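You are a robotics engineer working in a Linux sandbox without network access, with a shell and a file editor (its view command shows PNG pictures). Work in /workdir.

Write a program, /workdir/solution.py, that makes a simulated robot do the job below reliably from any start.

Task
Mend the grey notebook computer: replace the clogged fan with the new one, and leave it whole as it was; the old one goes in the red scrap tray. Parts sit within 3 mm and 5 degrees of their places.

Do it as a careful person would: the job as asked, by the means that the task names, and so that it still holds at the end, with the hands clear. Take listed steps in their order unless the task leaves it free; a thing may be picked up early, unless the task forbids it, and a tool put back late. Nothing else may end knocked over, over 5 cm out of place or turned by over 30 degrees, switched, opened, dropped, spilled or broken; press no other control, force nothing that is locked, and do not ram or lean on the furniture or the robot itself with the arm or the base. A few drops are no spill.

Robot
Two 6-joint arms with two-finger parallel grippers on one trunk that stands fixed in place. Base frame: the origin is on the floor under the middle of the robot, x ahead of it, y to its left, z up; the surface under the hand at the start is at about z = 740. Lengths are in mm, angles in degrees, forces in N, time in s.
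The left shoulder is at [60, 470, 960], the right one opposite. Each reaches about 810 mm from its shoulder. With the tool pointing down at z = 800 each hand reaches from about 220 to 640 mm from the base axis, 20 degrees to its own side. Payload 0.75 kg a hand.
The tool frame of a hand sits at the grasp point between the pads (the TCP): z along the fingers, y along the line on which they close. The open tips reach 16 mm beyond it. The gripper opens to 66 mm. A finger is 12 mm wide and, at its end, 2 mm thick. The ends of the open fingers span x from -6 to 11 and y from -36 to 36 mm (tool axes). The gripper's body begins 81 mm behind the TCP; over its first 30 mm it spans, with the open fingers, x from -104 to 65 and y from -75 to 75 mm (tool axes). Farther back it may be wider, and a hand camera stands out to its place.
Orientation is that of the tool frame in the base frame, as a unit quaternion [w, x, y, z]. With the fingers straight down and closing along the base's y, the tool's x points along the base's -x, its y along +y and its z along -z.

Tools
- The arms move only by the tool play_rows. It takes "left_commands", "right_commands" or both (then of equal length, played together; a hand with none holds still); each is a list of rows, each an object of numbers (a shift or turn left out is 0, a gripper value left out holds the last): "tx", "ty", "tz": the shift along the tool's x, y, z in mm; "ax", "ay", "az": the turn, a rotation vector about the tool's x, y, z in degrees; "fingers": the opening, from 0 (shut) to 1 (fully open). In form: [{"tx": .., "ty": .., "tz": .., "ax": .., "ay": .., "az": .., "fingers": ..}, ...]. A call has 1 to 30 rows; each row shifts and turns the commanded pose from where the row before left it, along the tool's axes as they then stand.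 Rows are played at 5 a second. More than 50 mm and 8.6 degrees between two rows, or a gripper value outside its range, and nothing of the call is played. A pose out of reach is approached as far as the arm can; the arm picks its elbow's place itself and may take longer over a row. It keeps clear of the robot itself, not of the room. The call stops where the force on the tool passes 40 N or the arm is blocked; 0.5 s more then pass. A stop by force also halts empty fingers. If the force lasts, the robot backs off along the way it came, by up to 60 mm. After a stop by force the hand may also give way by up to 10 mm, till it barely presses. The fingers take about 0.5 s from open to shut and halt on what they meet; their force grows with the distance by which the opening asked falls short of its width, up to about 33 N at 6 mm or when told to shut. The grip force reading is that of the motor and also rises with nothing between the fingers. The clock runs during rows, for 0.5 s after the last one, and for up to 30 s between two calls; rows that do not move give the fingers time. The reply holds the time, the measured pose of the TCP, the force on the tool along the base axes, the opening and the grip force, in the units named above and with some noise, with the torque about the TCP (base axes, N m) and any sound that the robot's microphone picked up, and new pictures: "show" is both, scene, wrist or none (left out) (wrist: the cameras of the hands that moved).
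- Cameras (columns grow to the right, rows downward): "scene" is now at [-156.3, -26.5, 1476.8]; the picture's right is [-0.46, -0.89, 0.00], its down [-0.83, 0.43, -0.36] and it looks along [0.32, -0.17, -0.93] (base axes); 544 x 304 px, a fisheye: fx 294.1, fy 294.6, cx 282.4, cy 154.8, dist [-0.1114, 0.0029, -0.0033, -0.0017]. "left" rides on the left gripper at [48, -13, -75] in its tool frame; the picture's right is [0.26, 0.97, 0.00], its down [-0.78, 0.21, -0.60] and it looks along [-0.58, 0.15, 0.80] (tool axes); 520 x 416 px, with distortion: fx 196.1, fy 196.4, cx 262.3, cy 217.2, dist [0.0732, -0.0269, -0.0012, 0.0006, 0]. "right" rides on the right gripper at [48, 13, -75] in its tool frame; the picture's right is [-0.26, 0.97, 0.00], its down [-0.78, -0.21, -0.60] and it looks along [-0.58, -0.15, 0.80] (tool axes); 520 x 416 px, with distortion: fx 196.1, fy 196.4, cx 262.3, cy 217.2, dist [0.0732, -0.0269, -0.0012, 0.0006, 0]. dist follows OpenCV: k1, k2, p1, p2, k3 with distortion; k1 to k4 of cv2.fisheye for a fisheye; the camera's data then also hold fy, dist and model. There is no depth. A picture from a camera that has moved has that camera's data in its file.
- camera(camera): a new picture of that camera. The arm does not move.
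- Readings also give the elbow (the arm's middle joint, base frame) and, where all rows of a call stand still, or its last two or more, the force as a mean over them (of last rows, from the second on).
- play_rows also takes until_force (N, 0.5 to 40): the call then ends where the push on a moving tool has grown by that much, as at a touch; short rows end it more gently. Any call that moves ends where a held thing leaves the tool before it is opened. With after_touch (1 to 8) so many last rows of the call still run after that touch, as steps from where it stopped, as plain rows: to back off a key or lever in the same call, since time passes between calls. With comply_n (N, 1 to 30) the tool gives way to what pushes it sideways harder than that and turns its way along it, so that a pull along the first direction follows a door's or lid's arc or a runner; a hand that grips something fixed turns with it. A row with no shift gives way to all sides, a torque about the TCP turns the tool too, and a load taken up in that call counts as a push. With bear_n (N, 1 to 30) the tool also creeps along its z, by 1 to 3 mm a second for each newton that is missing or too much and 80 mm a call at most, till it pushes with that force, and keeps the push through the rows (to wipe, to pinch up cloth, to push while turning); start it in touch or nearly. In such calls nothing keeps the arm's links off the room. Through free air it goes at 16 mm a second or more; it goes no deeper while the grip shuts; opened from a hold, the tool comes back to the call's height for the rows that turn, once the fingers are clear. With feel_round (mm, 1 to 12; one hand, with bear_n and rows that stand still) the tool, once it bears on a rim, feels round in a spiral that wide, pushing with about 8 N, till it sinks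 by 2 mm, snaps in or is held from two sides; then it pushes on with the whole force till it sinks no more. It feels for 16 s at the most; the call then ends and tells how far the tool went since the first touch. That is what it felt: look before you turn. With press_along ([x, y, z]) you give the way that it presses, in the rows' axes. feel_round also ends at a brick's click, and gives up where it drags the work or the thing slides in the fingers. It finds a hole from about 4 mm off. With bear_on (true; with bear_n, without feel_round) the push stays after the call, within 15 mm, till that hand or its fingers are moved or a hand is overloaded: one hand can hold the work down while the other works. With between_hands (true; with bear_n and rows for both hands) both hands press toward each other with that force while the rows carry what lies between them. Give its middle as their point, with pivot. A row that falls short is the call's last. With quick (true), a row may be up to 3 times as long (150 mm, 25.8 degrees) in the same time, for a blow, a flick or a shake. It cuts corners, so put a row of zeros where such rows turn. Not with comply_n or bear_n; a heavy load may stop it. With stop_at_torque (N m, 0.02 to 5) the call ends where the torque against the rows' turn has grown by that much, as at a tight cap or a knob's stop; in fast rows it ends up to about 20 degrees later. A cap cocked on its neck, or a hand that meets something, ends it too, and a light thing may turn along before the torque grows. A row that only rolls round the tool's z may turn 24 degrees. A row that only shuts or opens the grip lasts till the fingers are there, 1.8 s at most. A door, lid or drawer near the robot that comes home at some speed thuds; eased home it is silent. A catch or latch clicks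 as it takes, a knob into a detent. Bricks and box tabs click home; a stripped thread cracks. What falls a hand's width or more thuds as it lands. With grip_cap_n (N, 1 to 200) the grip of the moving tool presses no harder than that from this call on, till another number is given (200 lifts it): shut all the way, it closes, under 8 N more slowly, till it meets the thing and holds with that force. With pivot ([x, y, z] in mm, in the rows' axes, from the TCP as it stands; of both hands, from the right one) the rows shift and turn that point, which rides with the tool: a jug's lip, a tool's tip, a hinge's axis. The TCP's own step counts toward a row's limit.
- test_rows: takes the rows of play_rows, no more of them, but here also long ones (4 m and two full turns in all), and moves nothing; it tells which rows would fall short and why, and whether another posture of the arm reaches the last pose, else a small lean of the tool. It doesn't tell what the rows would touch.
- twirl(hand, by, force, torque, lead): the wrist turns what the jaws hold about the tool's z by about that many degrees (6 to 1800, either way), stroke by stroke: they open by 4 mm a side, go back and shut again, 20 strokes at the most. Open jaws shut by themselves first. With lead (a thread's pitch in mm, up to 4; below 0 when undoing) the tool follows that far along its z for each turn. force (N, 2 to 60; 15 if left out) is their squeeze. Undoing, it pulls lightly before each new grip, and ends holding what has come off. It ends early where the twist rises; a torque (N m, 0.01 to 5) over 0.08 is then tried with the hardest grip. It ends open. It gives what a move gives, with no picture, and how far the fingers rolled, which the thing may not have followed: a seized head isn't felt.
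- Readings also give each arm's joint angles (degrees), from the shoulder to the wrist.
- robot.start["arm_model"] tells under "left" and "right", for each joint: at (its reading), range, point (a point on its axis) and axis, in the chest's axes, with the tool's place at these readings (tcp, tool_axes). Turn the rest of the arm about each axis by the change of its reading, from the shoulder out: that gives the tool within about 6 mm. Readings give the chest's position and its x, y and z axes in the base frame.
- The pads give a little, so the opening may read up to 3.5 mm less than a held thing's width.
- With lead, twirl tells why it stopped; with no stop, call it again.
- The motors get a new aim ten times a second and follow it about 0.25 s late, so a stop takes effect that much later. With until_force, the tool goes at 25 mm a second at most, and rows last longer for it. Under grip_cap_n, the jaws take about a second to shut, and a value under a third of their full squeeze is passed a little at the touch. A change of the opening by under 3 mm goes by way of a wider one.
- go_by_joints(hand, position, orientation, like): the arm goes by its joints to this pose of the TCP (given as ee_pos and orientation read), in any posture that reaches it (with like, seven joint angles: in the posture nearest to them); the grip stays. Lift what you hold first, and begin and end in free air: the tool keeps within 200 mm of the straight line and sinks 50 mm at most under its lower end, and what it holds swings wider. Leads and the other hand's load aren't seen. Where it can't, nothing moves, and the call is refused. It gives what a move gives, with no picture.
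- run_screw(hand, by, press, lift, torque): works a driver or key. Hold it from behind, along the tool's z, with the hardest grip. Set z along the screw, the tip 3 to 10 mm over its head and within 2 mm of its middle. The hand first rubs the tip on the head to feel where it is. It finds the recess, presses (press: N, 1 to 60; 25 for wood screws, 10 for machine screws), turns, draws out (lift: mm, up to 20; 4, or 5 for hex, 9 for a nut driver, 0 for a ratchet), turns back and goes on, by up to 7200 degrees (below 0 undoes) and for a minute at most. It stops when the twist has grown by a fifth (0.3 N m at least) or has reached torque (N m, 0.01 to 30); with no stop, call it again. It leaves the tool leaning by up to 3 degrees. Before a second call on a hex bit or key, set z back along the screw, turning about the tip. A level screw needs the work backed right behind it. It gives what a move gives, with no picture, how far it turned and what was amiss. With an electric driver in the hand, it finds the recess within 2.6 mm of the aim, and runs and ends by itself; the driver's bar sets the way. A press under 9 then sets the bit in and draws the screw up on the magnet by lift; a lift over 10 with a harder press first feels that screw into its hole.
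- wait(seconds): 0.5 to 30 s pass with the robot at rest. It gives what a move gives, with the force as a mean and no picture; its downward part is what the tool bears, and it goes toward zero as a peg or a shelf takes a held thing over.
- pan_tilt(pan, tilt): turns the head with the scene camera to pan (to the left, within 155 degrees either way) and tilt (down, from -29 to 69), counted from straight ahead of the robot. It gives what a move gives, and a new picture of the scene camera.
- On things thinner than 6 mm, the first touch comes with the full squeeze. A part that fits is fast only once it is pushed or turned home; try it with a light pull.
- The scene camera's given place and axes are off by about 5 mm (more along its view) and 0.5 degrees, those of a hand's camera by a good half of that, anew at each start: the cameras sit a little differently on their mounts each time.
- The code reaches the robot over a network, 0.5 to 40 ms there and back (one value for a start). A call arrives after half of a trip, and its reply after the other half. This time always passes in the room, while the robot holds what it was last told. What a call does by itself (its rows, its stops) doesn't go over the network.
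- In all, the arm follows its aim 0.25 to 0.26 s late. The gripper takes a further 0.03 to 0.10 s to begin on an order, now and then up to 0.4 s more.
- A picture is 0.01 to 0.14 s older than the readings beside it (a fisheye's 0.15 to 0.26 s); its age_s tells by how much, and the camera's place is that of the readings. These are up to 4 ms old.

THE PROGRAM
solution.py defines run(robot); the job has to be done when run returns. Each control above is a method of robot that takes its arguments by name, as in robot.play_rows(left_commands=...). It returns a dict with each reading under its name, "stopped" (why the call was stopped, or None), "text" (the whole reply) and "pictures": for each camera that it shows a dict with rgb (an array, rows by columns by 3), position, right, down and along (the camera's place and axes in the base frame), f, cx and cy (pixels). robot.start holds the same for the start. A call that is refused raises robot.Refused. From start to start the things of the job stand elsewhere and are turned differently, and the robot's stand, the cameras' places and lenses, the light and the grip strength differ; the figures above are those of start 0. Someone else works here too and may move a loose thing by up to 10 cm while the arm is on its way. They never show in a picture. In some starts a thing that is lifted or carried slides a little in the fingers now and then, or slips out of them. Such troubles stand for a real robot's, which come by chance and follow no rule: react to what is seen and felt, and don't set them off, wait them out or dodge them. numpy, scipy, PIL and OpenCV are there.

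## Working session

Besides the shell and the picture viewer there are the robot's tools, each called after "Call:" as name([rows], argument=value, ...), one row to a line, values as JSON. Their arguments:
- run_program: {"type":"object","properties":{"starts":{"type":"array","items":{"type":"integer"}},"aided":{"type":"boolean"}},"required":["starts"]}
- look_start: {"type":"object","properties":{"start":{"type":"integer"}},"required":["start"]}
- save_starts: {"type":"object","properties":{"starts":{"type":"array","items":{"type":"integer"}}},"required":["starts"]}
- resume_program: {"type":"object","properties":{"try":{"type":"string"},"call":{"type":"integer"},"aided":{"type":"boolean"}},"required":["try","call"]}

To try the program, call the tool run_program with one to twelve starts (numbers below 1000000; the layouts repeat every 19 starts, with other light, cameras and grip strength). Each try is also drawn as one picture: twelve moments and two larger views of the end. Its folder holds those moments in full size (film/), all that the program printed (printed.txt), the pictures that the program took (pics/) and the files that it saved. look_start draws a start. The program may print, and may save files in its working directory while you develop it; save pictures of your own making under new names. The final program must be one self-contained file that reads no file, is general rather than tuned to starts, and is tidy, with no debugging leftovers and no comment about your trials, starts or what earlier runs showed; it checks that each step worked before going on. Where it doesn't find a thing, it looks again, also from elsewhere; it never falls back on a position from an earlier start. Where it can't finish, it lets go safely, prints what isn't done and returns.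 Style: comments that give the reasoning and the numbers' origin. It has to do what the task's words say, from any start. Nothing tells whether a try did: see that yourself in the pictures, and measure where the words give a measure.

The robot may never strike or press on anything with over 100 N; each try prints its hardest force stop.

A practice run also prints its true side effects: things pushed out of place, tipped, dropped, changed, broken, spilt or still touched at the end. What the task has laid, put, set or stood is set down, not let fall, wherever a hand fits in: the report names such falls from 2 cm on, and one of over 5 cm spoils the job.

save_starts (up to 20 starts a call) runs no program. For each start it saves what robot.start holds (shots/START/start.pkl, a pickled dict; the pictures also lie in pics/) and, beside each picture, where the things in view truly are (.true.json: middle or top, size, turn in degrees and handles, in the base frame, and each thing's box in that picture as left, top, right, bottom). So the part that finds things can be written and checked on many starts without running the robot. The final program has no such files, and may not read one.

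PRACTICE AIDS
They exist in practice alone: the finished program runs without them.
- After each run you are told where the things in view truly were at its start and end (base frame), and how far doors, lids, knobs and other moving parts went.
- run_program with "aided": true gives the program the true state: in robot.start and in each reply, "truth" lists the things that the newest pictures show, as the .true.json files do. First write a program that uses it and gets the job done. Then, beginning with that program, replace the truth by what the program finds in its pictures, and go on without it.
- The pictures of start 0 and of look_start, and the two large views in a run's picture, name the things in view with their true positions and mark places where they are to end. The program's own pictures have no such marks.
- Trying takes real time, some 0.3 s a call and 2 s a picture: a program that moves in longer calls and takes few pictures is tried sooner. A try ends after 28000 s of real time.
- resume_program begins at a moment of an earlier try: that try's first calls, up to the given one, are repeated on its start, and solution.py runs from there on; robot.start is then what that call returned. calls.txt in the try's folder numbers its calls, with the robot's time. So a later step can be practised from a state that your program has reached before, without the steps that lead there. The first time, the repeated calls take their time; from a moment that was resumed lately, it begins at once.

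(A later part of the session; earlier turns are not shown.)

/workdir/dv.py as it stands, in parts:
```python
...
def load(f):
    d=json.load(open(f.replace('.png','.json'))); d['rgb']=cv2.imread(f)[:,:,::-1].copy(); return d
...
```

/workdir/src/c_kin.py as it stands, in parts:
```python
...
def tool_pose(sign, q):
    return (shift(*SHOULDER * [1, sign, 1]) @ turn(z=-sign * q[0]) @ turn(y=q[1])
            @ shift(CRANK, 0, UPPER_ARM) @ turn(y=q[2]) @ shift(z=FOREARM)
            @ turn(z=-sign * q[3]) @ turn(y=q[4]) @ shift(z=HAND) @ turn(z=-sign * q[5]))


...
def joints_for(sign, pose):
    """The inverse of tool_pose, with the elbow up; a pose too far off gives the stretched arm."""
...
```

```bash
cd /workdir; grep -v "test:" runs/012_start0/printed.txt | head -90 | cut -c1-330
```

```text
   0     0s mount left share 1.00 n 62 [ 1.4 -0.9  1.   0.   0.  -0.1]
   1     2s mount right share 1.00 n 62 [-2.1 -2.2  1.5 -0.2 -0.1  0.2]
   5    13s  look#0 right [298.8  15.7 888.1] share 0.84 n 464 sure [-0.19  3.3  -6.65  1.77  2.25  4.98]
   7    17s  look#1 right [297.9  37.6 885.2] share 1.00 n 134 sure [-0.2   3.89 -7.83  1.55  2.7   5.05]
  11    25s  look#2 left [318.2 306.7 885.2] share 0.99 n 294 sure [-3.21  0.04  0.17 -0.33  0.11 -5.08]
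  13    30s  look#3 left [315.1 132.5 887.3] share 0.93 n 395 sure [-2.16 -1.29  2.27 -0.04 -0.68 -4.43]
  13    30s survey [341.3 177.3 778.    0.    0.    0.3] [-0.3  0.1  0.1 -0.2  0.1 -1.7] [-0.4 -0.2 -0.2  1.7 -0.8  4. ]
  18    41s  look#4 left [376.2 100.2 864.1] share 1.00 n 181 sure [-0.43  0.05  0.07 -0.02  0.14 -1.97]
  18    41s   see service hatch True share 1.00 n 164 [est-true [-0.  -0.5 -0.2] yaw -0.0 tilt 0.7/0 true(nb) [ 35. -75.   4.]]
  20    41s TAKE left service hatch at [376.5 102.  775.3   0.    0.7   0.2] grip yaw 90 lean 10
  22    47s  look#5 left [374.6 112.1 843.1] share 0.99 n 241 sure [-0.5  -0.14  0.44  0.03 -0.17 -1.94]
  22    47s   see service hatch True share 1.00 n 142 [est-true [ 0.1  0.1 -0.8] yaw 0.1 tilt 0.4/0 true(nb) [ 35. -75.   4.]]
  24    50s  look#6 left [376.5 111.7 815.1] share 0.98 n 205 sure [-0.48 -0.14  0.43 -0.01 -0.19 -1.96]
  24    50s   see service hatch True share 0.98 n 129 [est-true [ 0.   0.5 -1. ] yaw 0.1 tilt 0.3/0 true(nb) [ 35. -75.   4.]]
  34    60s   lower left False end [-0.3  0.8 -0.6] rot [ 0.3 -0.   0.2] | dx,dy,z,F: (0.4 1.3 11.6 1) (0.5 -0.1 11.1 2) (0.8 -0.6 9.5 2) (-0.2 -1.0 8.6 1) (1.1 -1.5 7.5 2) (1.1 -0.3 5.0 1) (0.9 0.2 3.5 2) (-0.2 -0.5 2.8 2) (-0.3 0.8 -0.6 3)
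  35    62s   fingers left 0 -> 11.0
   HEARD 36 pop
  36    64s LAY left service hatch [310.  485.  740.    0.    0.    0.3]
  39    68s  look#7 left [312.9 493.  821.3] share 0.00 n 0 UNSURE [-0.48 -0.14  0.43 -0.01 -0.19 -1.96]
  39    68s   held service hatch share 0.97 n 95 [ 2.5  0.1 -0.8  0.1 -0.5  0.2] [est-true [-2.8 -1.1 -0. ] yaw -0.1 tilt 1.3/1 true(nb) [-24. 308.  31.]]
  49    79s   lower left True end [0.7 0.8 0.2] rot [ 0.1 -0.2 -0.1] | dx,dy,z,F: (0.4 0.6 11.1 2) (1.0 0.1 9.9 4) (0.0 1.0 7.8 4) (1.7 0.5 6.5 3) (1.1 0.5 4.8 3) (0.3 0.7 3.3 2) (0.6 1.3 1.9 5) (0.7 0.9 0.7 7) (0.7 0.8 0.2 10)
  50    82s   fingers left 34 -> 33.9
  56    93s  look#8 left [367.8 103.9 855.2] share 1.00 n 261 sure [-0.62 -0.02  0.18  0.23  0.01 -2.09]
  56    93s   see fan clamp True share 1.00 n 62 [est-true [0.7 0.1 0.2] yaw 0.4 tilt 0.7/0 true(nb) [ 27. -75.  -9.]]
  58    93s TAKE left fan clamp at [369.4 102.6 764.2   0.4  -0.6   0.7] grip yaw 90 lean 0
  61    98s  look#9 left [367.3 108.8 824.6] share 0.96 n 248 sure [-0.5  -0.18  0.5  -0.08 -0.16 -1.8 ]
  61    98s   see fan clamp True share 0.98 n 62 [est-true [-0.   0.6 -0.6] yaw -0.2 tilt 1.8/0 true(nb) [ 27. -75.  -9.]]
  63    99s  look#10 left [368.3 109.1 801.2] share 0.96 n 203 sure [-0.48 -0.23  0.57 -0.13 -0.24 -1.84]
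  63    99s   see fan clamp True share 0.98 n 62 [est-true [-0.2  0.6 -0.8] yaw -0.3 tilt 2.0/0 true(nb) [ 27. -75.  -9.]]
  72   109s   lower left False end [-0.2 -0.6 -0.2] rot [-0.2  0.1  0.1] | dx,dy,z,F: (-0.4 0.1 8.8 2) (-0.3 0.0 8.8 -0) (0.7 -0.9 8.9 -1) (0.2 -1.2 5.5 2) (0.6 -1.7 5.2 3) (0.6 -1.9 2.7 2) (-0.1 -1.1 0.7 1) (-0.2 -0.6 -0.2 2)
  73   110s   fingers left 0 -> 8.6
   HEARD 74 pop
  74   112s LAY left fan clamp [430.  435.  740.    0.    0.    0.3]
  77   117s  look#11 left [431.  438.6 815.5] share 0.00 n 0 UNSURE [-0.48 -0.23  0.57 -0.13 -0.24 -1.84]
  77   117s   held fan clamp share 1.00 n 37 [-0.4  0.2 -0.6 -0.5 -1.4  0.6] [est-true [-2.3  0.2 -2.1] yaw -0.8 tilt 1.4/0 true(nb) [ 93. 257.  27.]]
  87   128s   lower left True end [ 2.2 -0.9 -1.5] rot [-0.4 -0.3  0.2] | dx,dy,z,F: (3.3 0.1 8.8 2) (4.3 0.5 8.6 -2) (3.1 0.5 4.5 3) (1.8 0.5 4.3 -3) (2.1 0.5 1.6 2) (1.7 -0.8 1.6 -4) (2.3 -0.6 -0.2 8) (2.1 -0.7 -0.5 7) (2.2 -0.9 -1.5 12)
  88   131s   fingers left 32 -> 32.0
  92   139s seek new fan share 0.90 n 132 [est-true [ 0.8 -0.6  0.4] yaw -0.4 tilt 0.9/0 true(nb) [ -19. -242.  -33.]]
  93   151s seek scrap tray share 0.83 n 66 [est-true [ 4.  -4.  -1.1] yaw 1.0 tilt 2.7/0 true(nb) [  70. -425.  -24.]]
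  96   185s  look#12 right [ 415.8 -251.8  827.6] share 0.00 n 0 UNSURE [-0.4  -0.18 -0.24  1.66 -0.78  4.05]
  96   185s   see scrap tray True share 0.79 n 52 [est-true [ 6.3 -9.2 -5.6] yaw -0.2 tilt 1.2/0 true(nb) [  70. -425.  -24.]]
 100   193s  look#13 left [384.8 104.2 847.1] share 1.00 n 256 sure [-0.66 -0.11  0.3   0.25 -0.1  -2.15]
 100   193s   see clogged fan True share 0.83 n 109 [est-true [0.2 0.2 2.2] yaw 0.2 tilt 0.4/0 true(nb) [ 43. -75. -20.]]
 107   198s TAKE left clogged fan at [384.8 102.7 754.7   0.4  -0.1   0.4] grip yaw 0 lean 0
 110   206s  look#14 left [388.3 101.  816.2] share 1.00 n 164 sure [-0.66 -0.05  0.18  0.27  0.05 -2.26]
 110   206s   see clogged fan True share 0.83 n 109 [est-true [0.2 0.2 1.6] yaw 0.3 tilt 1.2/0 true(nb) [ 43. -75. -20.]]
 112   208s  look#15 left [389.  102.8 791.4] share 0.97 n 96 sure [-0.75  0.14 -0.13  0.55  0.36 -2.52]
 112   208s   see clogged fan True share 0.84 n 109 [est-true [0.1 0.1 1.3] yaw 0.4 tilt 2.5/0 true(nb) [ 43. -75. -20.]]
 121   218s   lower left False end [ 1.5 -1.7  0.2] rot [-0.3 -0.1  0.1] | dx,dy,z,F: (-1.9 2.5 6.5 1) (3.0 -2.7 10.2 -1) (-1.2 0.7 5.2 2) (2.3 -1.9 7.8 -2) (1.2 0.3 2.9 2) (1.6 0.0 2.6 -1) (-0.0 2.5 0.1 2) (1.5 -1.7 0.2 2)
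 122   220s   fingers left 0 -> 53.0
 123   222s LAY left clogged fan [281.8  52.  778.    0.    0.    0.3]
 126   226s  look#16 left [286.2  53.6 813.1] share 0.95 n 172 sure [-0.51 -0.08  0.31  0.01 -0.03 -2.03]
 126   226s   held clogged fan share 0.95 n 94 [ 1.5  0.1  0.1 -0.1  1.2  0.8] [est-true [-0.  -0.1  0.7] yaw 0.3 tilt 1.1/1 true(nb) [ -61. -123.   21.]]
 132   233s   lower left True end [-0.3  0.3  1. ] rot [-0.2 -0.2  0.1] | dx,dy,z,F: (0.4 -1.0 7.2 1) (-0.0 0.1 5.0 1) (0.2 0.2 4.8 0) (0.4 -1.2 3.2 2) (-0.3 0.3 1.0 10)
 133   235s   fingers left 66 -> 65.9
 136   238s  look#17 left [280.2  54.2 870.3] share 0.99 n 295 sure [-0.54 -0.35  0.64  0.07 -0.25 -2.12]
 136   238s   see clogged fan True share 0.98 n 109 [est-true [0.3 0.2 1. ] yaw 0.0 tilt 0.3/0 true(nb) [ -60. -125.    5.]]
 153   244s TAKE left clogged fan at [282.2  52.2 778.5   0.1  -0.3   0.3] grip yaw 0 lean 0
 156   253s  look#18 left [286.   51.4 840.9] share 0.96 n 251 sure [-0.61 -0.31  0.61  0.18 -0.29 -2.3 ]
 156   253s   see clogged fan True share 0.98 n 109 [est-true [0.3 0.1 1.2] yaw -0.0 tilt 0.3/0 true(nb) [ -60. -125.    5.]]
 158   255s  look#19 left [286.7  51.7 816.9] share 0.86 n 207 sure [-0.6  -0.28  0.51  0.14 -0.17 -2.25]
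 158   255s   see clogged fan True share 0.96 n 109 [est-true [0.4 0.2 1.4] yaw 0.0 tilt 0.7/0 true(nb) [ -60. -125.    5.]]
 167   265s   lower left False end [-0.4 -0.1 -0.4] rot [-0.1  0.   0.1] | dx,dy,z,F: (1.9 -3.2 12.6 2) (-0.8 0.4 7.3 2) (1.5 -0.7 8.6 1) (-2.0 3.6 5.4 2) (2.3 -2.9 6.9 2) (-0.5 0.1 2.1 2) (1.0 -1.5 3.1 1) (-0.4 -0.1 -0.4 2)
 168   267s   fingers left 0 -> 52.7
 169   269s LAY left clogged fan [281.8  52.  778.    0.    0.    0.3]
 172   272s  look#20 left [286.   50.4 815.4] share 0.92 n 169 sure [-0.5  -0.1   0.41 -0.06 -0.17 -2.06]
 172   272s   held clogged fan share 0.96 n 96 [-0.2  0.1 -0.9 -0.   0.8  0.1] [est-true [-0.5  0.4  0.7] yaw -0.1 tilt 0.5/0 true(nb) [ -59. -127.   25.]]
 178   278s   lower left True end [ 0.8 -1.5  0.1] rot [-0.3 -0.  -0.1] | dx,dy,z,F: (0.7 0.7 4.5 1) (2.6 -2.6 4.4 2) (0.2 0.1 0.5 4) (0.2 -1.3 1.5 1) (0.8 -1.5 0.1 13)
 179   280s   fingers left 66 -> 66.3
 182   283s  look#21 left [282.3  51.5 867.3] share 0.99 n 286 sure [-0.56 -0.3   0.61  0.13 -0.27 -2.1 ]
 182   283s   see clogged fan True share 0.98 n 109 [est-true [0.  0.4 1.1] yaw 0.0 tilt 0.2/0 true(nb) [ -59. -127.    5.]]
 199   289s TAKE left clogged fan at [282.8  50.4 778.6   0.1  -0.2   0.3] grip yaw 0 lean 0
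 202   298s  look#22 left [286.7  50.2 842.5] share 0.94 n 252 sure [-0.55 -0.32  0.63  0.04 -0.35 -2.11]
 202   298s   see clogged fan True share 0.97 n 109 [est-true [0.  0.3 1.2] yaw -0.0 tilt 0.2/0 true(nb) [ -59. -127.    5.]]
 204   299s  look#23 left [287.5  50.5 817.3] share 0.85 n 207 sure [-0.63 -0.28  0.56  0.15 -0.23 -2.19]
 204   299s   see clogged fan True share 0.95 n 109 [est-true [0.1 0.4 1.2] yaw 0.0 tilt 0.5/0 true(nb) [ -59. -127.    5.]]
 214   310s   lower left False end [1.8 0.6 0.2] rot [ 0.1 -0.1  0.1] | dx,dy,z,F: (-0.4 0.5 11.7 3) (-0.3 0.3 9.5 3) (1.0 -0.2 9.8 2) (0.4 -0.9 8.9 -2) (-0.4 0.4 5.3 2) (0.9 -1.9 5.2 1) (-0.1 -0.5 2.7 2) (-0.4 -0.0 0.1 2) (1.8 0.6 0.2 -2)
 215   312s   fingers left 0 -> 52.8
 216   314s LAY left clogged fan [281.8  52.  778.    0.    0.    0.3]
 219   317s  look#24 left [284.8  52.5 812.6] share 0.87 n 174 sure [-0.5  -0.14  0.38 -0.02 -0.13 -2.03]
 219   317s   held clogged fan share 0.94 n 94 [ 2.   0.  -0.6  0.1  0.9 -0. ] [est-true [0.1 0.6 0.1] yaw -0.1 tilt 0.8/0 true(nb) [ -63. -125.   22.]]
 226   324s   lower left True end [ 0.  -0.4  0.9] rot [0.1 0.  0.1] | dx,dy,z,F: (0.0 -0.7 6.8 1) (0.0 -0.5 6.0 -3) (0.2 -0.6 3.6 3) (0.4 -0.3 3.1 1) (-0.3 -0.2 1.0 2) (0.0 -0.4 0.9 9)
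 227   327s   fingers left 66 -> 66.1
 230   330s  look#25 left [282.   52.2 869.7] share 0.99 n 292 sure [-0.54 -0.37  0.69  0.1  -0.27 -2.06]
 230   330s   see clogged fan True share 0.98 n 109 [est-true [0.3 0.  1.1] yaw -0.0 tilt 0.2/0 true(nb) [ -60. -125.    5.]]
 247   336s TAKE left clogged fan at [282.2  52.  778.6  -0.1  -0.2   0.2] grip yaw 0 lean 0
 250   348s  look#26 left [286.9  50.2 842.4] share 0.96 n 251 sure [-0.59 -0.33  0.61  0.17 -0.29 -2.22]
 250   348s   see clogged fan True share 0.97 n 109 [est-true [0.4 0.  1.2] yaw -0.0 tilt 0.1/0 true(nb) [ -60. -125.    5.]]
 252   349s  look#27 left [286.2  52.6 817.3] share 0.85 n 207 sure [-0.61 -0.2   0.44  0.14 -0.1  -2.19]
 252   349s   see clogged fan True share 0.95 n 109 [est-true [0.4 0.  1.3] yaw 0.1 tilt 0.7/0 true(nb) [ -60. -125.    5.]]
```

```bash
cd /workdir; cat > t7.py <<'E'
from dv2 import *
import sys
D=pickle.load(open(f'runs/{sys.argv[1]}/data.pkl','rb')); a,b=map(int,sys.argv[2:4])
np.set_printoptions(precision=2,suppress=True,linewidth=250,formatter={'float':lambda x:'%6.2f'%x})
prev=None
for m in D['moves']:
    if a<=m['n']<=b:
        sg=1 if m['side']=='left' else -1; g=joints_for(sg,m['goal'])-m['off']; k=[0,1,2,4]
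        if prev is not None: print(m['n'],'dcmd',(m['aim']-prev['aim'])[k],'dq',(m['q']-prev['q'])[k],'lag',(m['q']-m['aim'])[k],'err',(m['q']-g)[k],'up',m['up'][k],'dn',m['down'][k])
    prev=m
E
python t7.py 012_start0 108 133; python t7.py 012_start0 156 168
```

```text
108 dcmd [ 48.51  49.73 -40.79  -7.03] dq [ 47.95  48.38 -39.82  -7.15] lag [ -0.15   0.12   1.27  -0.74] err [ -0.01  -0.03   0.46  -0.19] up [ -0.14   0.14   0.01  -0.55] dn [  0.19   2.12   1.00   0.25]
109 dcmd [  0.01   2.93   2.43  -5.35] dq [  0.07   3.46   0.66  -4.07] lag [ -0.08   0.65  -0.50   0.53] err [  0.06   0.51  -0.51   0.28] up [ -0.14   0.34  -0.19  -0.55] dn [  0.19   2.12   1.00   0.36]
111 dcmd [ -0.60   2.87   0.01  -2.21] dq [ -0.41   2.44   0.77  -2.93] lag [  0.11   0.22   0.26  -0.19] err [ -0.08  -0.13   0.45  -0.55] up [ -0.14   0.29  -0.01  -0.55] dn [  0.16   2.12   1.00   0.14]
113 dcmd [  0.56  -2.06   1.70  -2.71] dq [  0.17   0.14   1.27  -2.24] lag [ -0.28   2.41  -0.18   0.28] err [ -0.14   0.28  -0.16   0.13] up [ -0.19   0.29  -0.08  -0.55] dn [  0.16   2.12   1.00   0.20]
114 dcmd [  0.05   2.21   0.12  -0.49] dq [  0.05   0.43   0.47  -0.44] lag [ -0.28   0.63   0.17   0.33] err [ -0.09   0.34   0.25   0.13] up [ -0.19   0.29  -0.08  -0.55] dn [  0.16   2.12   1.00   0.20]
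115 dcmd [  0.00  -1.67  -1.06  -0.19] dq [  0.09  -0.05  -0.77  -0.62] lag [ -0.19   2.26   0.46  -0.11] err [  0.00   0.13  -0.54  -0.30] up [ -0.19   0.29  -0.08  -0.55] dn [  0.16   2.12   1.00   0.20]
116 dcmd [ -0.00   2.00   1.10   0.56] dq [  0.03   0.26   0.64   0.14] lag [ -0.16   0.52   0.01  -0.53] err [  0.03   0.23   0.09   0.01] up [ -0.19   0.29  -0.08  -0.55] dn [  0.16   2.12   1.00   0.20]
117 dcmd [ -0.35  -1.67  -1.06  -0.93] dq [ -0.05  -0.00  -0.61  -0.11] lag [  0.15   2.18   0.46   0.29] err [ -0.02   0.06  -0.54   0.09] up [ -0.19   0.29  -0.08  -0.55] dn [  0.16   2.12   1.00   0.20]
118 dcmd [  0.02   2.00   1.09  -0.18] dq [ -0.18   0.38   0.40  -0.40] lag [ -0.06   0.56  -0.23   0.07] err [ -0.20   0.27  -0.15  -0.12] up [ -0.19   0.29  -0.08  -0.55] dn [  0.16   2.12   1.00   0.20]
119 dcmd [  0.34  -1.67   0.02  -0.18] dq [ -0.04  -0.03   0.13  -0.35] lag [ -0.43   2.20  -0.12  -0.09] err [ -0.24   0.07  -0.04  -0.29] up [ -0.19   0.29  -0.08  -0.55] dn [  0.16   2.12   1.00   0.20]
120 dcmd [  0.00   2.00   0.01   0.57] dq [  0.06   0.09   0.40   0.03] lag [ -0.37   0.29   0.26  -0.63] err [ -0.17  -0.00   0.34  -0.08] up [ -0.19   0.29  -0.08  -0.55] dn [  0.16   2.12   1.00   0.20]
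121 dcmd [ -0.00   0.17  -1.06  -0.93] dq [  0.11   0.32  -0.69  -0.22] lag [ -0.26   0.44   0.64   0.08] err [ -0.06   0.15  -0.36  -0.12] up [ -0.19   0.29  -0.08  -0.55] dn [  0.16   2.12   1.00   0.20]
123 dcmd [  0.18  -4.12   0.77   3.34] dq [ -0.12  -1.74  -0.15   2.30] lag [ -0.55   2.82  -0.27  -0.97] err [ -0.18   0.70  -0.20  -0.42] up [ -0.19   0.29  -0.08  -0.55] dn [  0.16   2.12   1.00   0.20]
124 dcmd [  0.05  -2.16  -1.94   3.02] dq [  0.39  -2.00  -1.02   3.68] lag [ -0.20   2.99   0.64  -0.31] err [  0.35   0.86  -0.36   0.24] up [ -0.19   0.29  -0.08  -0.45] dn [  0.16   2.47   0.86   0.20]
125 dcmd [ 13.20  -3.44   6.87  -3.44] dq [ 13.08  -3.50   5.87  -2.63] lag [ -0.32   2.93  -0.36   0.50] err [ -0.13   0.46  -0.29   0.30] up [ -0.25   0.29  -0.19  -0.45] dn [  0.16   2.65   0.86   0.32]
127 dcmd [  0.13   3.13   0.53  -1.98] dq [  0.19   0.36   0.98  -2.31] lag [ -0.26   0.16   0.09   0.17] err [ -0.01  -0.13   0.28  -0.15] up [ -0.25   0.24  -0.08  -0.45] dn [  0.16   2.65   0.86   0.26]
128 dcmd [  0.01   0.21  -1.01  -0.14] dq [  0.09   0.44  -0.46  -0.08] lag [ -0.18   0.39   0.64   0.23] err [  0.08   0.15  -0.22  -0.03] up [ -0.25   0.24  -0.08  -0.45] dn [  0.16   2.65   0.86   0.26]
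129 dcmd [ -0.42   0.01   0.98  -0.20] dq [ -0.15  -0.01   0.53  -0.62] lag [  0.09   0.37   0.18  -0.19] err [ -0.07  -0.02   0.26  -0.45] up [ -0.25   0.24  -0.08  -0.45] dn [  0.16   2.65   0.86   0.26]
130 dcmd [  0.41   0.31  -0.90   0.51] dq [ -0.05   0.11  -0.16   0.21] lag [ -0.37   0.17   0.92  -0.50] err [ -0.12  -0.07   0.06  -0.04] up [ -0.25   0.24  -0.08  -0.45] dn [  0.16   2.65   0.86   0.26]
131 dcmd [  0.00   0.16  -0.02  -0.91] dq [  0.23   0.28  -0.15  -0.32] lag [ -0.14   0.28   0.80   0.10] err [  0.11   0.04  -0.12  -0.16] up [ -0.25   0.24  -0.08  -0.45] dn [  0.16   2.65   0.86   0.26]
132 dcmd [ -0.41   0.16   1.04  -0.20] dq [ -0.07  -0.06   0.61  -0.61] lag [  0.20   0.06   0.37  -0.32] err [  0.04  -0.18   0.45  -0.58] up [ -0.25   0.24  -0.08  -0.45] dn [  0.16   2.65   0.86   0.26]
157 dcmd [ -0.70   2.31   1.11  -3.35] dq [ -0.37   2.43   0.87  -3.09] lag [  0.20   0.48  -0.67   0.80] err [ -0.06   0.31  -0.45   0.43] up [ -0.22   0.30  -0.40  -0.60] dn [  0.23   2.50   1.14   0.54]
159 dcmd [  0.59   0.38   0.61  -1.24] dq [  0.14   0.22   1.15  -1.74] lag [ -0.25   0.33  -0.13   0.30] err [ -0.03   0.03   0.27  -0.25] up [ -0.23   0.31  -0.29  -0.60] dn [  0.23   2.50   1.14   0.45]
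160 dcmd [  0.03   0.35  -1.43  -0.38] dq [  0.04   0.40  -0.76  -0.25] lag [ -0.24   0.37   0.53   0.43] err [  0.01   0.06  -0.60  -0.02] up [ -0.23   0.31  -0.29  -0.60] dn [  0.23   2.50   1.14   0.45]
161 dcmd [ -0.01   0.16   1.48  -0.20] dq [  0.02  -0.05   1.31  -1.06] lag [ -0.21   0.17   0.36  -0.43] err [  0.03  -0.14   0.66  -0.87] up [ -0.23   0.31  -0.29  -0.60] dn [  0.23   2.50   1.14   0.45]
162 dcmd [ -0.48   0.16  -1.39   0.85] dq [ -0.14   0.17  -0.61   0.39] lag [  0.12   0.18   1.14  -0.88] err [ -0.11  -0.13   0.01  -0.28] up [ -0.23   0.31  -0.29  -0.60] dn [  0.23   2.50   1.14   0.45]
163 dcmd [  0.47   0.16   1.47  -0.20] dq [  0.07   0.01   0.71   0.25] lag [ -0.28   0.03   0.38  -0.43] err [ -0.04  -0.28   0.68   0.17] up [ -0.23   0.31  -0.29  -0.60] dn [  0.23   2.50   1.14   0.45]
164 dcmd [  0.00   0.16  -1.39  -1.25] dq [  0.06   0.49  -1.27  -0.30] lag [ -0.22   0.36   0.51   0.52] err [  0.01   0.05  -0.63   0.07] up [ -0.23   0.31  -0.29  -0.60] dn [  0.23   2.50   1.14   0.45]
165 dcmd [ -0.01   0.16   1.47  -0.20] dq [  0.00   0.10   0.90  -0.59] lag [ -0.20   0.30  -0.06   0.13] err [  0.02  -0.01   0.23  -0.32] up [ -0.23   0.31  -0.29  -0.60] dn [  0.23   2.50   1.14   0.45]
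166 dcmd [ -0.02   0.16  -1.39   0.85] dq [ -0.01   0.26  -0.73   0.52] lag [ -0.19   0.40   0.60  -0.21] err [  0.01   0.09  -0.53   0.40] up [ -0.23   0.31  -0.29  -0.60] dn [  0.23   2.50   1.14   0.45]
167 dcmd [ -0.01   0.16   1.47  -1.25] dq [  0.01   0.04   0.72  -0.81] lag [ -0.18   0.28  -0.14   0.23] err [  0.02  -0.03   0.15  -0.22] up [ -0.23   0.31  -0.29  -0.60] dn [  0.23   2.50   1.14   0.45]
```

```bash
cd /workdir; cat > t8.py <<'E'
from dv2 import *
L=pickle.load(open('runs/008_start0/data.pkl','rb'))['log']
np.set_printoptions(precision=2,suppress=True,linewidth=250,formatter={'float':lambda x:'%6.2f'%x})
D=[];E=[]
for side,p,R,qc,q,r in L:
    if side!='left': continue
    j=np.delete(np.array(r['left_joint angles']),2); D.append(j-q); E.append(tool_pose(1,j)[:3,3]-r['left_ee_pos'])
D=np.array(D);E=np.array(E); print(D.mean(0),D.std(0),E.mean(0),E.std(0))
for side,p,R,qc,q,r in L[1:40]:
    j=np.delete(np.array(r[side+'_joint angles']),2); print(side[0],qc,j-qc,j-q,np.array(r[side+'_ee_pos'])-p)
E
python t8.py
```

```text
[ -0.01   0.08  -0.09   0.05  -0.01  -0.10] [  0.03   0.04   0.06   0.06   0.08   0.07] [  0.24  -0.32  -0.23] [  0.22   0.25   0.29]
l [ 50.28  34.97  86.17   0.20  56.59 140.18] [  0.12   2.63  -0.27  -0.10   0.21  -0.28] [  0.02   0.13  -0.11  -0.06   0.06  -0.06] [ -0.50   1.30  -3.60]
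l [ 50.57  34.97  85.24  -0.01  57.28 140.63] [ -0.17   2.53   0.46   0.11  -0.28  -0.13] [ -0.00   0.00   0.00   0.06  -0.15  -0.21] [ -0.10   1.00  -2.50]
l [ 50.57  38.24  86.33  -0.02  55.17 140.39] [ -0.17   0.26  -0.13   0.22   0.23  -0.29] [ -0.01   0.13  -0.13   0.05   0.00  -0.06] [ -0.70   1.20  -0.60]
l [ 50.57  38.46  85.56  -0.02  54.91 140.55] [ -0.17   0.34   0.54   0.12   0.29  -0.45] [ -0.04   0.08  -0.06   0.09  -0.03  -0.17] [ -0.20   0.80  -0.80]
l [ 50.57  38.69  85.59  -0.04  54.66 140.55] [ -0.17   0.21   0.51   0.14   0.24  -0.45] [ -0.01   0.04  -0.13  -0.04  -0.01  -0.07] [ -0.10   0.50  -0.20]
l [ 50.57  38.91  85.62  -0.02  54.40 140.55] [ -0.17   0.29   0.48   0.12   0.20  -0.45] [ -0.01   0.03   0.04  -0.04  -0.16  -0.07] [  0.30   0.00  -0.10]
l [ 50.57  39.13  86.45  -0.02  54.15 140.55] [ -0.17   0.17  -0.35   0.12   0.35  -0.45] [ -0.03   0.04  -0.10   0.10  -0.04  -0.17] [  0.20   0.50   0.50]
l [ 50.57  39.36  85.67  -0.02  53.90 140.55] [ -0.17  -0.06   0.43   0.12   0.40  -0.45] [ -0.02   0.00  -0.03   0.11  -0.16  -0.16] [  0.70   0.10   2.50]
l [ 50.57  39.59  86.49  -0.01  53.65 140.55] [ -0.17  -0.19  -0.39   0.01   0.65  -0.35] [ -0.04   0.12  -0.09   0.03  -0.00  -0.10] [  0.70  -0.20   4.40]
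l [ 50.59  36.82  85.61   0.14  55.06 140.55] [ -0.19   2.48   0.49  -0.14  -0.66  -0.15] [ -0.05   0.05  -0.02   0.01  -0.12  -0.06] [  0.50  -0.10  -2.00]
l [ 50.63  36.60  85.58   0.15  55.32 140.57] [ -0.23   2.70   0.42  -0.15  -0.62  -0.07] [ -0.06   0.12  -0.02  -0.00  -0.10  -0.05] [  0.30  -0.10  -3.00]
l [ 50.65  36.16  85.55   0.15  55.83 140.51] [ -0.25   2.84   0.35  -0.15  -0.83  -0.01] [ -0.02   0.05  -0.08   0.00  -0.08  -0.08] [  0.60   0.10  -4.90]
l [ 50.71  35.51  85.38   0.15  56.60 140.41] [ -0.11   2.89   0.52  -0.15  -0.30   0.19] [ -0.03   0.04  -0.00   0.06  -0.14  -0.22] [ -2.20   1.00  -5.60]
l [ 50.56  33.83  84.94   0.20  58.72 140.39] [  0.04   2.77   0.56  -0.10  -0.32   0.11] [ -0.07   0.01  -0.09   0.15  -0.12  -0.20] [ -2.60   1.00  -5.40]
l [ 52.34  10.85 104.87   0.26  62.58 142.31] [ -0.24   2.95  -0.57  -0.06  -0.38  -0.21] [ -0.03   0.07  -0.10   0.01  -0.11  -0.02] [  0.50  -0.20  -4.00]
l [ 52.39  10.57 104.93  -0.02  62.62 142.37] [ -0.29   2.63  -0.23   0.22  -0.42  -0.27] [ -0.06   0.09  -0.13   0.06   0.03  -0.16] [ -0.40   0.80  -1.70]
l [ 52.39  10.55 104.07  -0.02  62.62 142.37] [ -0.09   2.55   0.53   0.12  -0.32   0.03] [ -0.02   0.07  -0.08   0.10   0.01  -0.08] [ -0.60   0.00  -0.50]
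r [ 54.34  29.75 104.59  88.37  26.60 -112.86] [  0.06   0.15   0.71  -0.87  -0.10   0.56] [  0.03   0.06  -0.03  -0.02   0.02  -0.01] [  0.00  -2.40  -1.90]
r [ 54.66  29.77 104.59  88.64  26.05 -112.96] [ -0.16   0.13   0.61  -0.64   0.15   0.46] [ -0.01   0.08  -0.11  -0.04   0.08   0.03] [  0.30  -1.50  -1.40]
r [ 54.69  29.76 104.59  88.69  26.60 -112.99] [ -0.19   0.24   0.61  -0.49  -0.20   0.19] [ -0.05   0.08  -0.08  -0.15   0.01   0.17] [ -0.70  -0.80  -1.50]
r [ 57.32  40.33  96.56 125.03  38.40 -144.12] [ -0.02   0.17   0.94  -0.23  -0.40   0.02] [  0.07   0.01  -0.06  -0.06  -0.04  -0.05] [ -1.00  -2.10  -3.90]
r [ 56.99  38.23  96.36 124.44  38.47 -143.55] [  0.21   2.37   0.74  -0.14  -0.37  -0.05] [  0.01   0.12  -0.15  -0.27  -0.02   0.21] [ -0.40  -1.00  -2.00]
r [ 57.00  38.23  96.28 124.45  38.47 -143.50] [  0.20   2.27   0.52  -0.35  -0.47   0.10] [  0.04   0.08  -0.16  -0.07  -0.10   0.07] [  0.10   0.00  -0.10]
r [ 52.93  10.65  96.70   0.34  72.06  53.23] [  0.07   0.05   0.90   0.06  -0.26  -0.23] [  0.03   0.11  -0.08   0.04  -0.05  -0.08] [ -0.90  -1.10   0.10]
r [ 53.24  10.65  96.70  -0.14  71.55  53.25] [ -0.24   0.25   0.50   0.24   0.35  -0.15] [ -0.02   0.10  -0.22   0.10   0.12  -0.14] [  0.70  -0.40  -0.10]
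l [ 51.97  14.32 121.66  -0.02  43.70 142.03] [ -0.07  -0.02  -0.06   0.12   0.20  -0.23] [  0.00   0.09  -0.07  -0.02   0.02  -0.01] [  0.50   1.10   1.00]
l [ 52.24  14.45 120.86  -0.02  44.32 142.24] [ -0.34   0.15   0.54   0.12  -0.22  -0.44] [ -0.05   0.09  -0.04   0.08  -0.06  -0.14] [  0.40   1.10   0.00]
l [ 52.24  14.47 120.84  -0.04  43.78 142.31] [ -0.34   0.13   0.46   0.04   0.22  -0.31] [ -0.01   0.06  -0.13   0.02   0.08  -0.09] [  1.20   0.60  -0.10]
l [ 52.24  16.82 122.10  -0.02  40.93 142.33] [ -0.34  -0.12  -0.10   0.12   0.27  -0.43] [ -0.05   0.06  -0.07   0.10  -0.09  -0.21] [  0.40   1.20   1.10]
l [ 52.24  17.12 121.45  -0.02  40.57 142.34] [ -0.24   0.08   0.55   0.02   0.13  -0.34] [  0.01   0.13  -0.14   0.20   0.01  -0.30] [  0.80   1.00   0.30]
l [ 52.24  17.42 121.50   0.14  40.21 142.16] [ -0.24   0.18   0.50  -0.14   0.29  -0.16] [ -0.05   0.07   0.05   0.15  -0.15  -0.17] [  0.60   0.50   0.20]
l [ 52.24  17.73 122.26   0.14  39.86 142.16] [ -0.14   0.27  -0.26  -0.14   0.54  -0.06] [  0.04   0.03  -0.03   0.09  -0.07  -0.03] [ -0.30   1.30  -0.70]
l [ 52.24  18.04 122.31   0.14  39.50 142.15] [ -0.14   0.16  -0.31  -0.14   0.50  -0.05] [  0.03  -0.02  -0.03   0.13   0.01  -0.08] [  0.30   0.60  -0.20]
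l [ 52.24  18.35 122.36   0.14  39.14 142.16] [ -0.14   0.15  -0.36  -0.14   0.66  -0.06] [ -0.01   0.10  -0.16   0.13   0.12  -0.11] [ -0.10   0.80   0.30]
l [ 52.21  10.64 120.41   0.09  46.12 142.17] [  0.19   2.26   0.59  -0.09  -0.22   0.33] [  0.04   0.04  -0.03   0.02  -0.10  -0.04] [ -1.20  -0.70   1.40]
l [ 52.06  13.06 120.38   0.11  45.67 142.16] [  0.14   0.14   0.52  -0.01  -0.07  -0.06] [  0.02   0.15  -0.12   0.00   0.02  -0.01] [  0.10  -1.10   0.30]
l [ 52.04  13.09 120.38  -0.03  46.08 142.17] [  0.16   0.21   0.42   0.13  -0.18  -0.07] [  0.00   0.02  -0.07   0.08  -0.07  -0.08] [ -0.30  -0.40  -0.50]
l [ 48.52  35.57  79.25  -0.05  64.69  48.65] [  0.18   0.23   1.25   0.05  -0.89   0.45] [ -0.03   0.11  -0.17   0.08   0.07  -0.12] [ -2.10   1.20  -4.30]
l [ 48.47  35.55  78.90   0.14  65.02  48.40] [  0.13   0.55   0.60  -0.04  -0.22  -0.10] [ -0.03   0.09  -0.09   0.07  -0.08  -0.08] [ -0.70   0.40  -2.00]
```

```bash
cd /workdir; ls; ls src; cat mk.sh; wc -l src/*; cat src/a_geom.py src/c_kin.py
```

```text
G_nb.pkl
ba.py
base.py
dv.py
dv2.py
fing.pkl
fing.py
mk.sh
mont.py
nb.py
obs_fan.pkl
old
pics
plot.py
runs
shots
shp.py
solution.py
src
start0
t1.py
t2.py
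t3.py
t4.py
t5.py
t6.py
t7.py
t8.py
tabl.py
a_geom.py
b_vision.py
c_kin.py
d_things.py
e_arm.py
f_job.py
z_dev.py
#!/bin/sh
cd /workdir
if [ "$1" = final ]; then cat src/[0a-f]_*.py > solution.py; else cat src/[0a-fyz]_*.py > solution.py; fi
python -c "import solution" && wc -l solution.py; rm -rf __pycache__
   61 src/a_geom.py
  272 src/b_vision.py
   33 src/c_kin.py
  116 src/d_things.py
  152 src/e_arm.py
  438 src/f_job.py
   77 src/z_dev.py
 1149 total
import cv2
import numpy as np
from scipy.ndimage import distance_transform_edt, maximum_filter
from scipy.optimize import least_squares
from scipy.spatial.transform import Rotation


# ------------------------------------------------------------------ poses
# A pose is a 4 x 4 matrix; lengths are in mm and angles in degrees throughout.

def shift(x=0.0, y=0.0, z=0.0):
    pose = np.eye(4)
    pose[:3, 3] = x, y, z
    return pose


def turn(x=0.0, y=0.0, z=0.0):
    """The turn by a rotation vector."""
    pose = np.eye(4)
    pose[:3, :3] = cv2.Rodrigues(np.radians([x, y, z]))[0]
    return pose


def step(six):
    """The pose that is three shifts and a rotation vector away."""
    return shift(*six[:3]) @ turn(*six[3:])


def six_of(pose):
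    """The inverse of step."""
    return np.r_[pose[:3, 3], Rotation.from_matrix(pose[:3, :3]).as_rotvec(degrees=True)]


def inv(pose):
    back = np.eye(4)
    back[:3, :3] = pose[:3, :3].T
    back[:3, 3] = -pose[:3, :3].T @ pose[:3, 3]
    return back


def apply(pose, points):
    return np.asarray(points, float) @ pose[:3, :3].T + pose[:3, 3]


def yaw_of(pose):
    return np.degrees(np.arctan2(pose[1, 0], pose[0, 0]))


def tilt_of(pose):
    return np.degrees(np.arccos(np.clip(pose[2, 2], -1, 1)))


def flat(x, y, z, yaw=0.0):
    """The pose of a thing that lies level."""
    return shift(x, y, z) @ turn(z=yaw)


def length(vector):
    return float(np.linalg.norm(vector))




# ------------------------------------------------------------------ the arms' build
# The lengths are those between the axes in robot.start['arm_model']. sign is +1 for the left arm.

SHOULDER = np.array([60.0, 470.0, 960.0])
CRANK, UPPER_ARM, FOREARM, HAND = 60.0, 300.0, 300.0, 199.75
DOWN = turn(y=180)  # fingers straight down, closing along y, the camera on the robot's side


def tool_pose(sign, q):
    return (shift(*SHOULDER * [1, sign, 1]) @ turn(z=-sign * q[0]) @ turn(y=q[1])
            @ shift(CRANK, 0, UPPER_ARM) @ turn(y=q[2]) @ shift(z=FOREARM)
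            @ turn(z=-sign * q[3]) @ turn(y=q[4]) @ shift(z=HAND) @ turn(z=-sign * q[5]))


def wrist_of(sign, pose):
    """From the shoulder to the wrist, with the tool at this pose."""
    return apply(pose, [0, 0, -HAND]) - SHOULDER * [1, sign, 1]


def joints_for(sign, pose):
    """The inverse of tool_pose, with the elbow up; a pose too far off gives the stretched arm."""
    wrist = wrist_of(sign, pose)
    upper = np.hypot(CRANK, UPPER_ARM)
    bend = np.arccos(np.clip((wrist @ wrist - upper ** 2 - FOREARM ** 2) / (2 * upper * FOREARM), -1, 1))
    lean = (np.arctan2(length(wrist[:2]), wrist[2])
            - np.arctan2(FOREARM * np.sin(bend), upper + FOREARM * np.cos(bend)))
    pan, lean, bend, crank = np.degrees([np.arctan2(wrist[1], wrist[0]), lean, bend,
                                         np.arctan2(CRANK, UPPER_ARM)])
    rest = inv(turn(z=pan) @ turn(y=lean + bend)) @ pose
    twist, pitch, roll = Rotation.from_matrix(rest[:3, :3]).as_euler('ZYZ', degrees=True)
    return np.array([-sign * pan, lean - crank, bend + crank, -sign * twist, pitch, -sign * roll])
```

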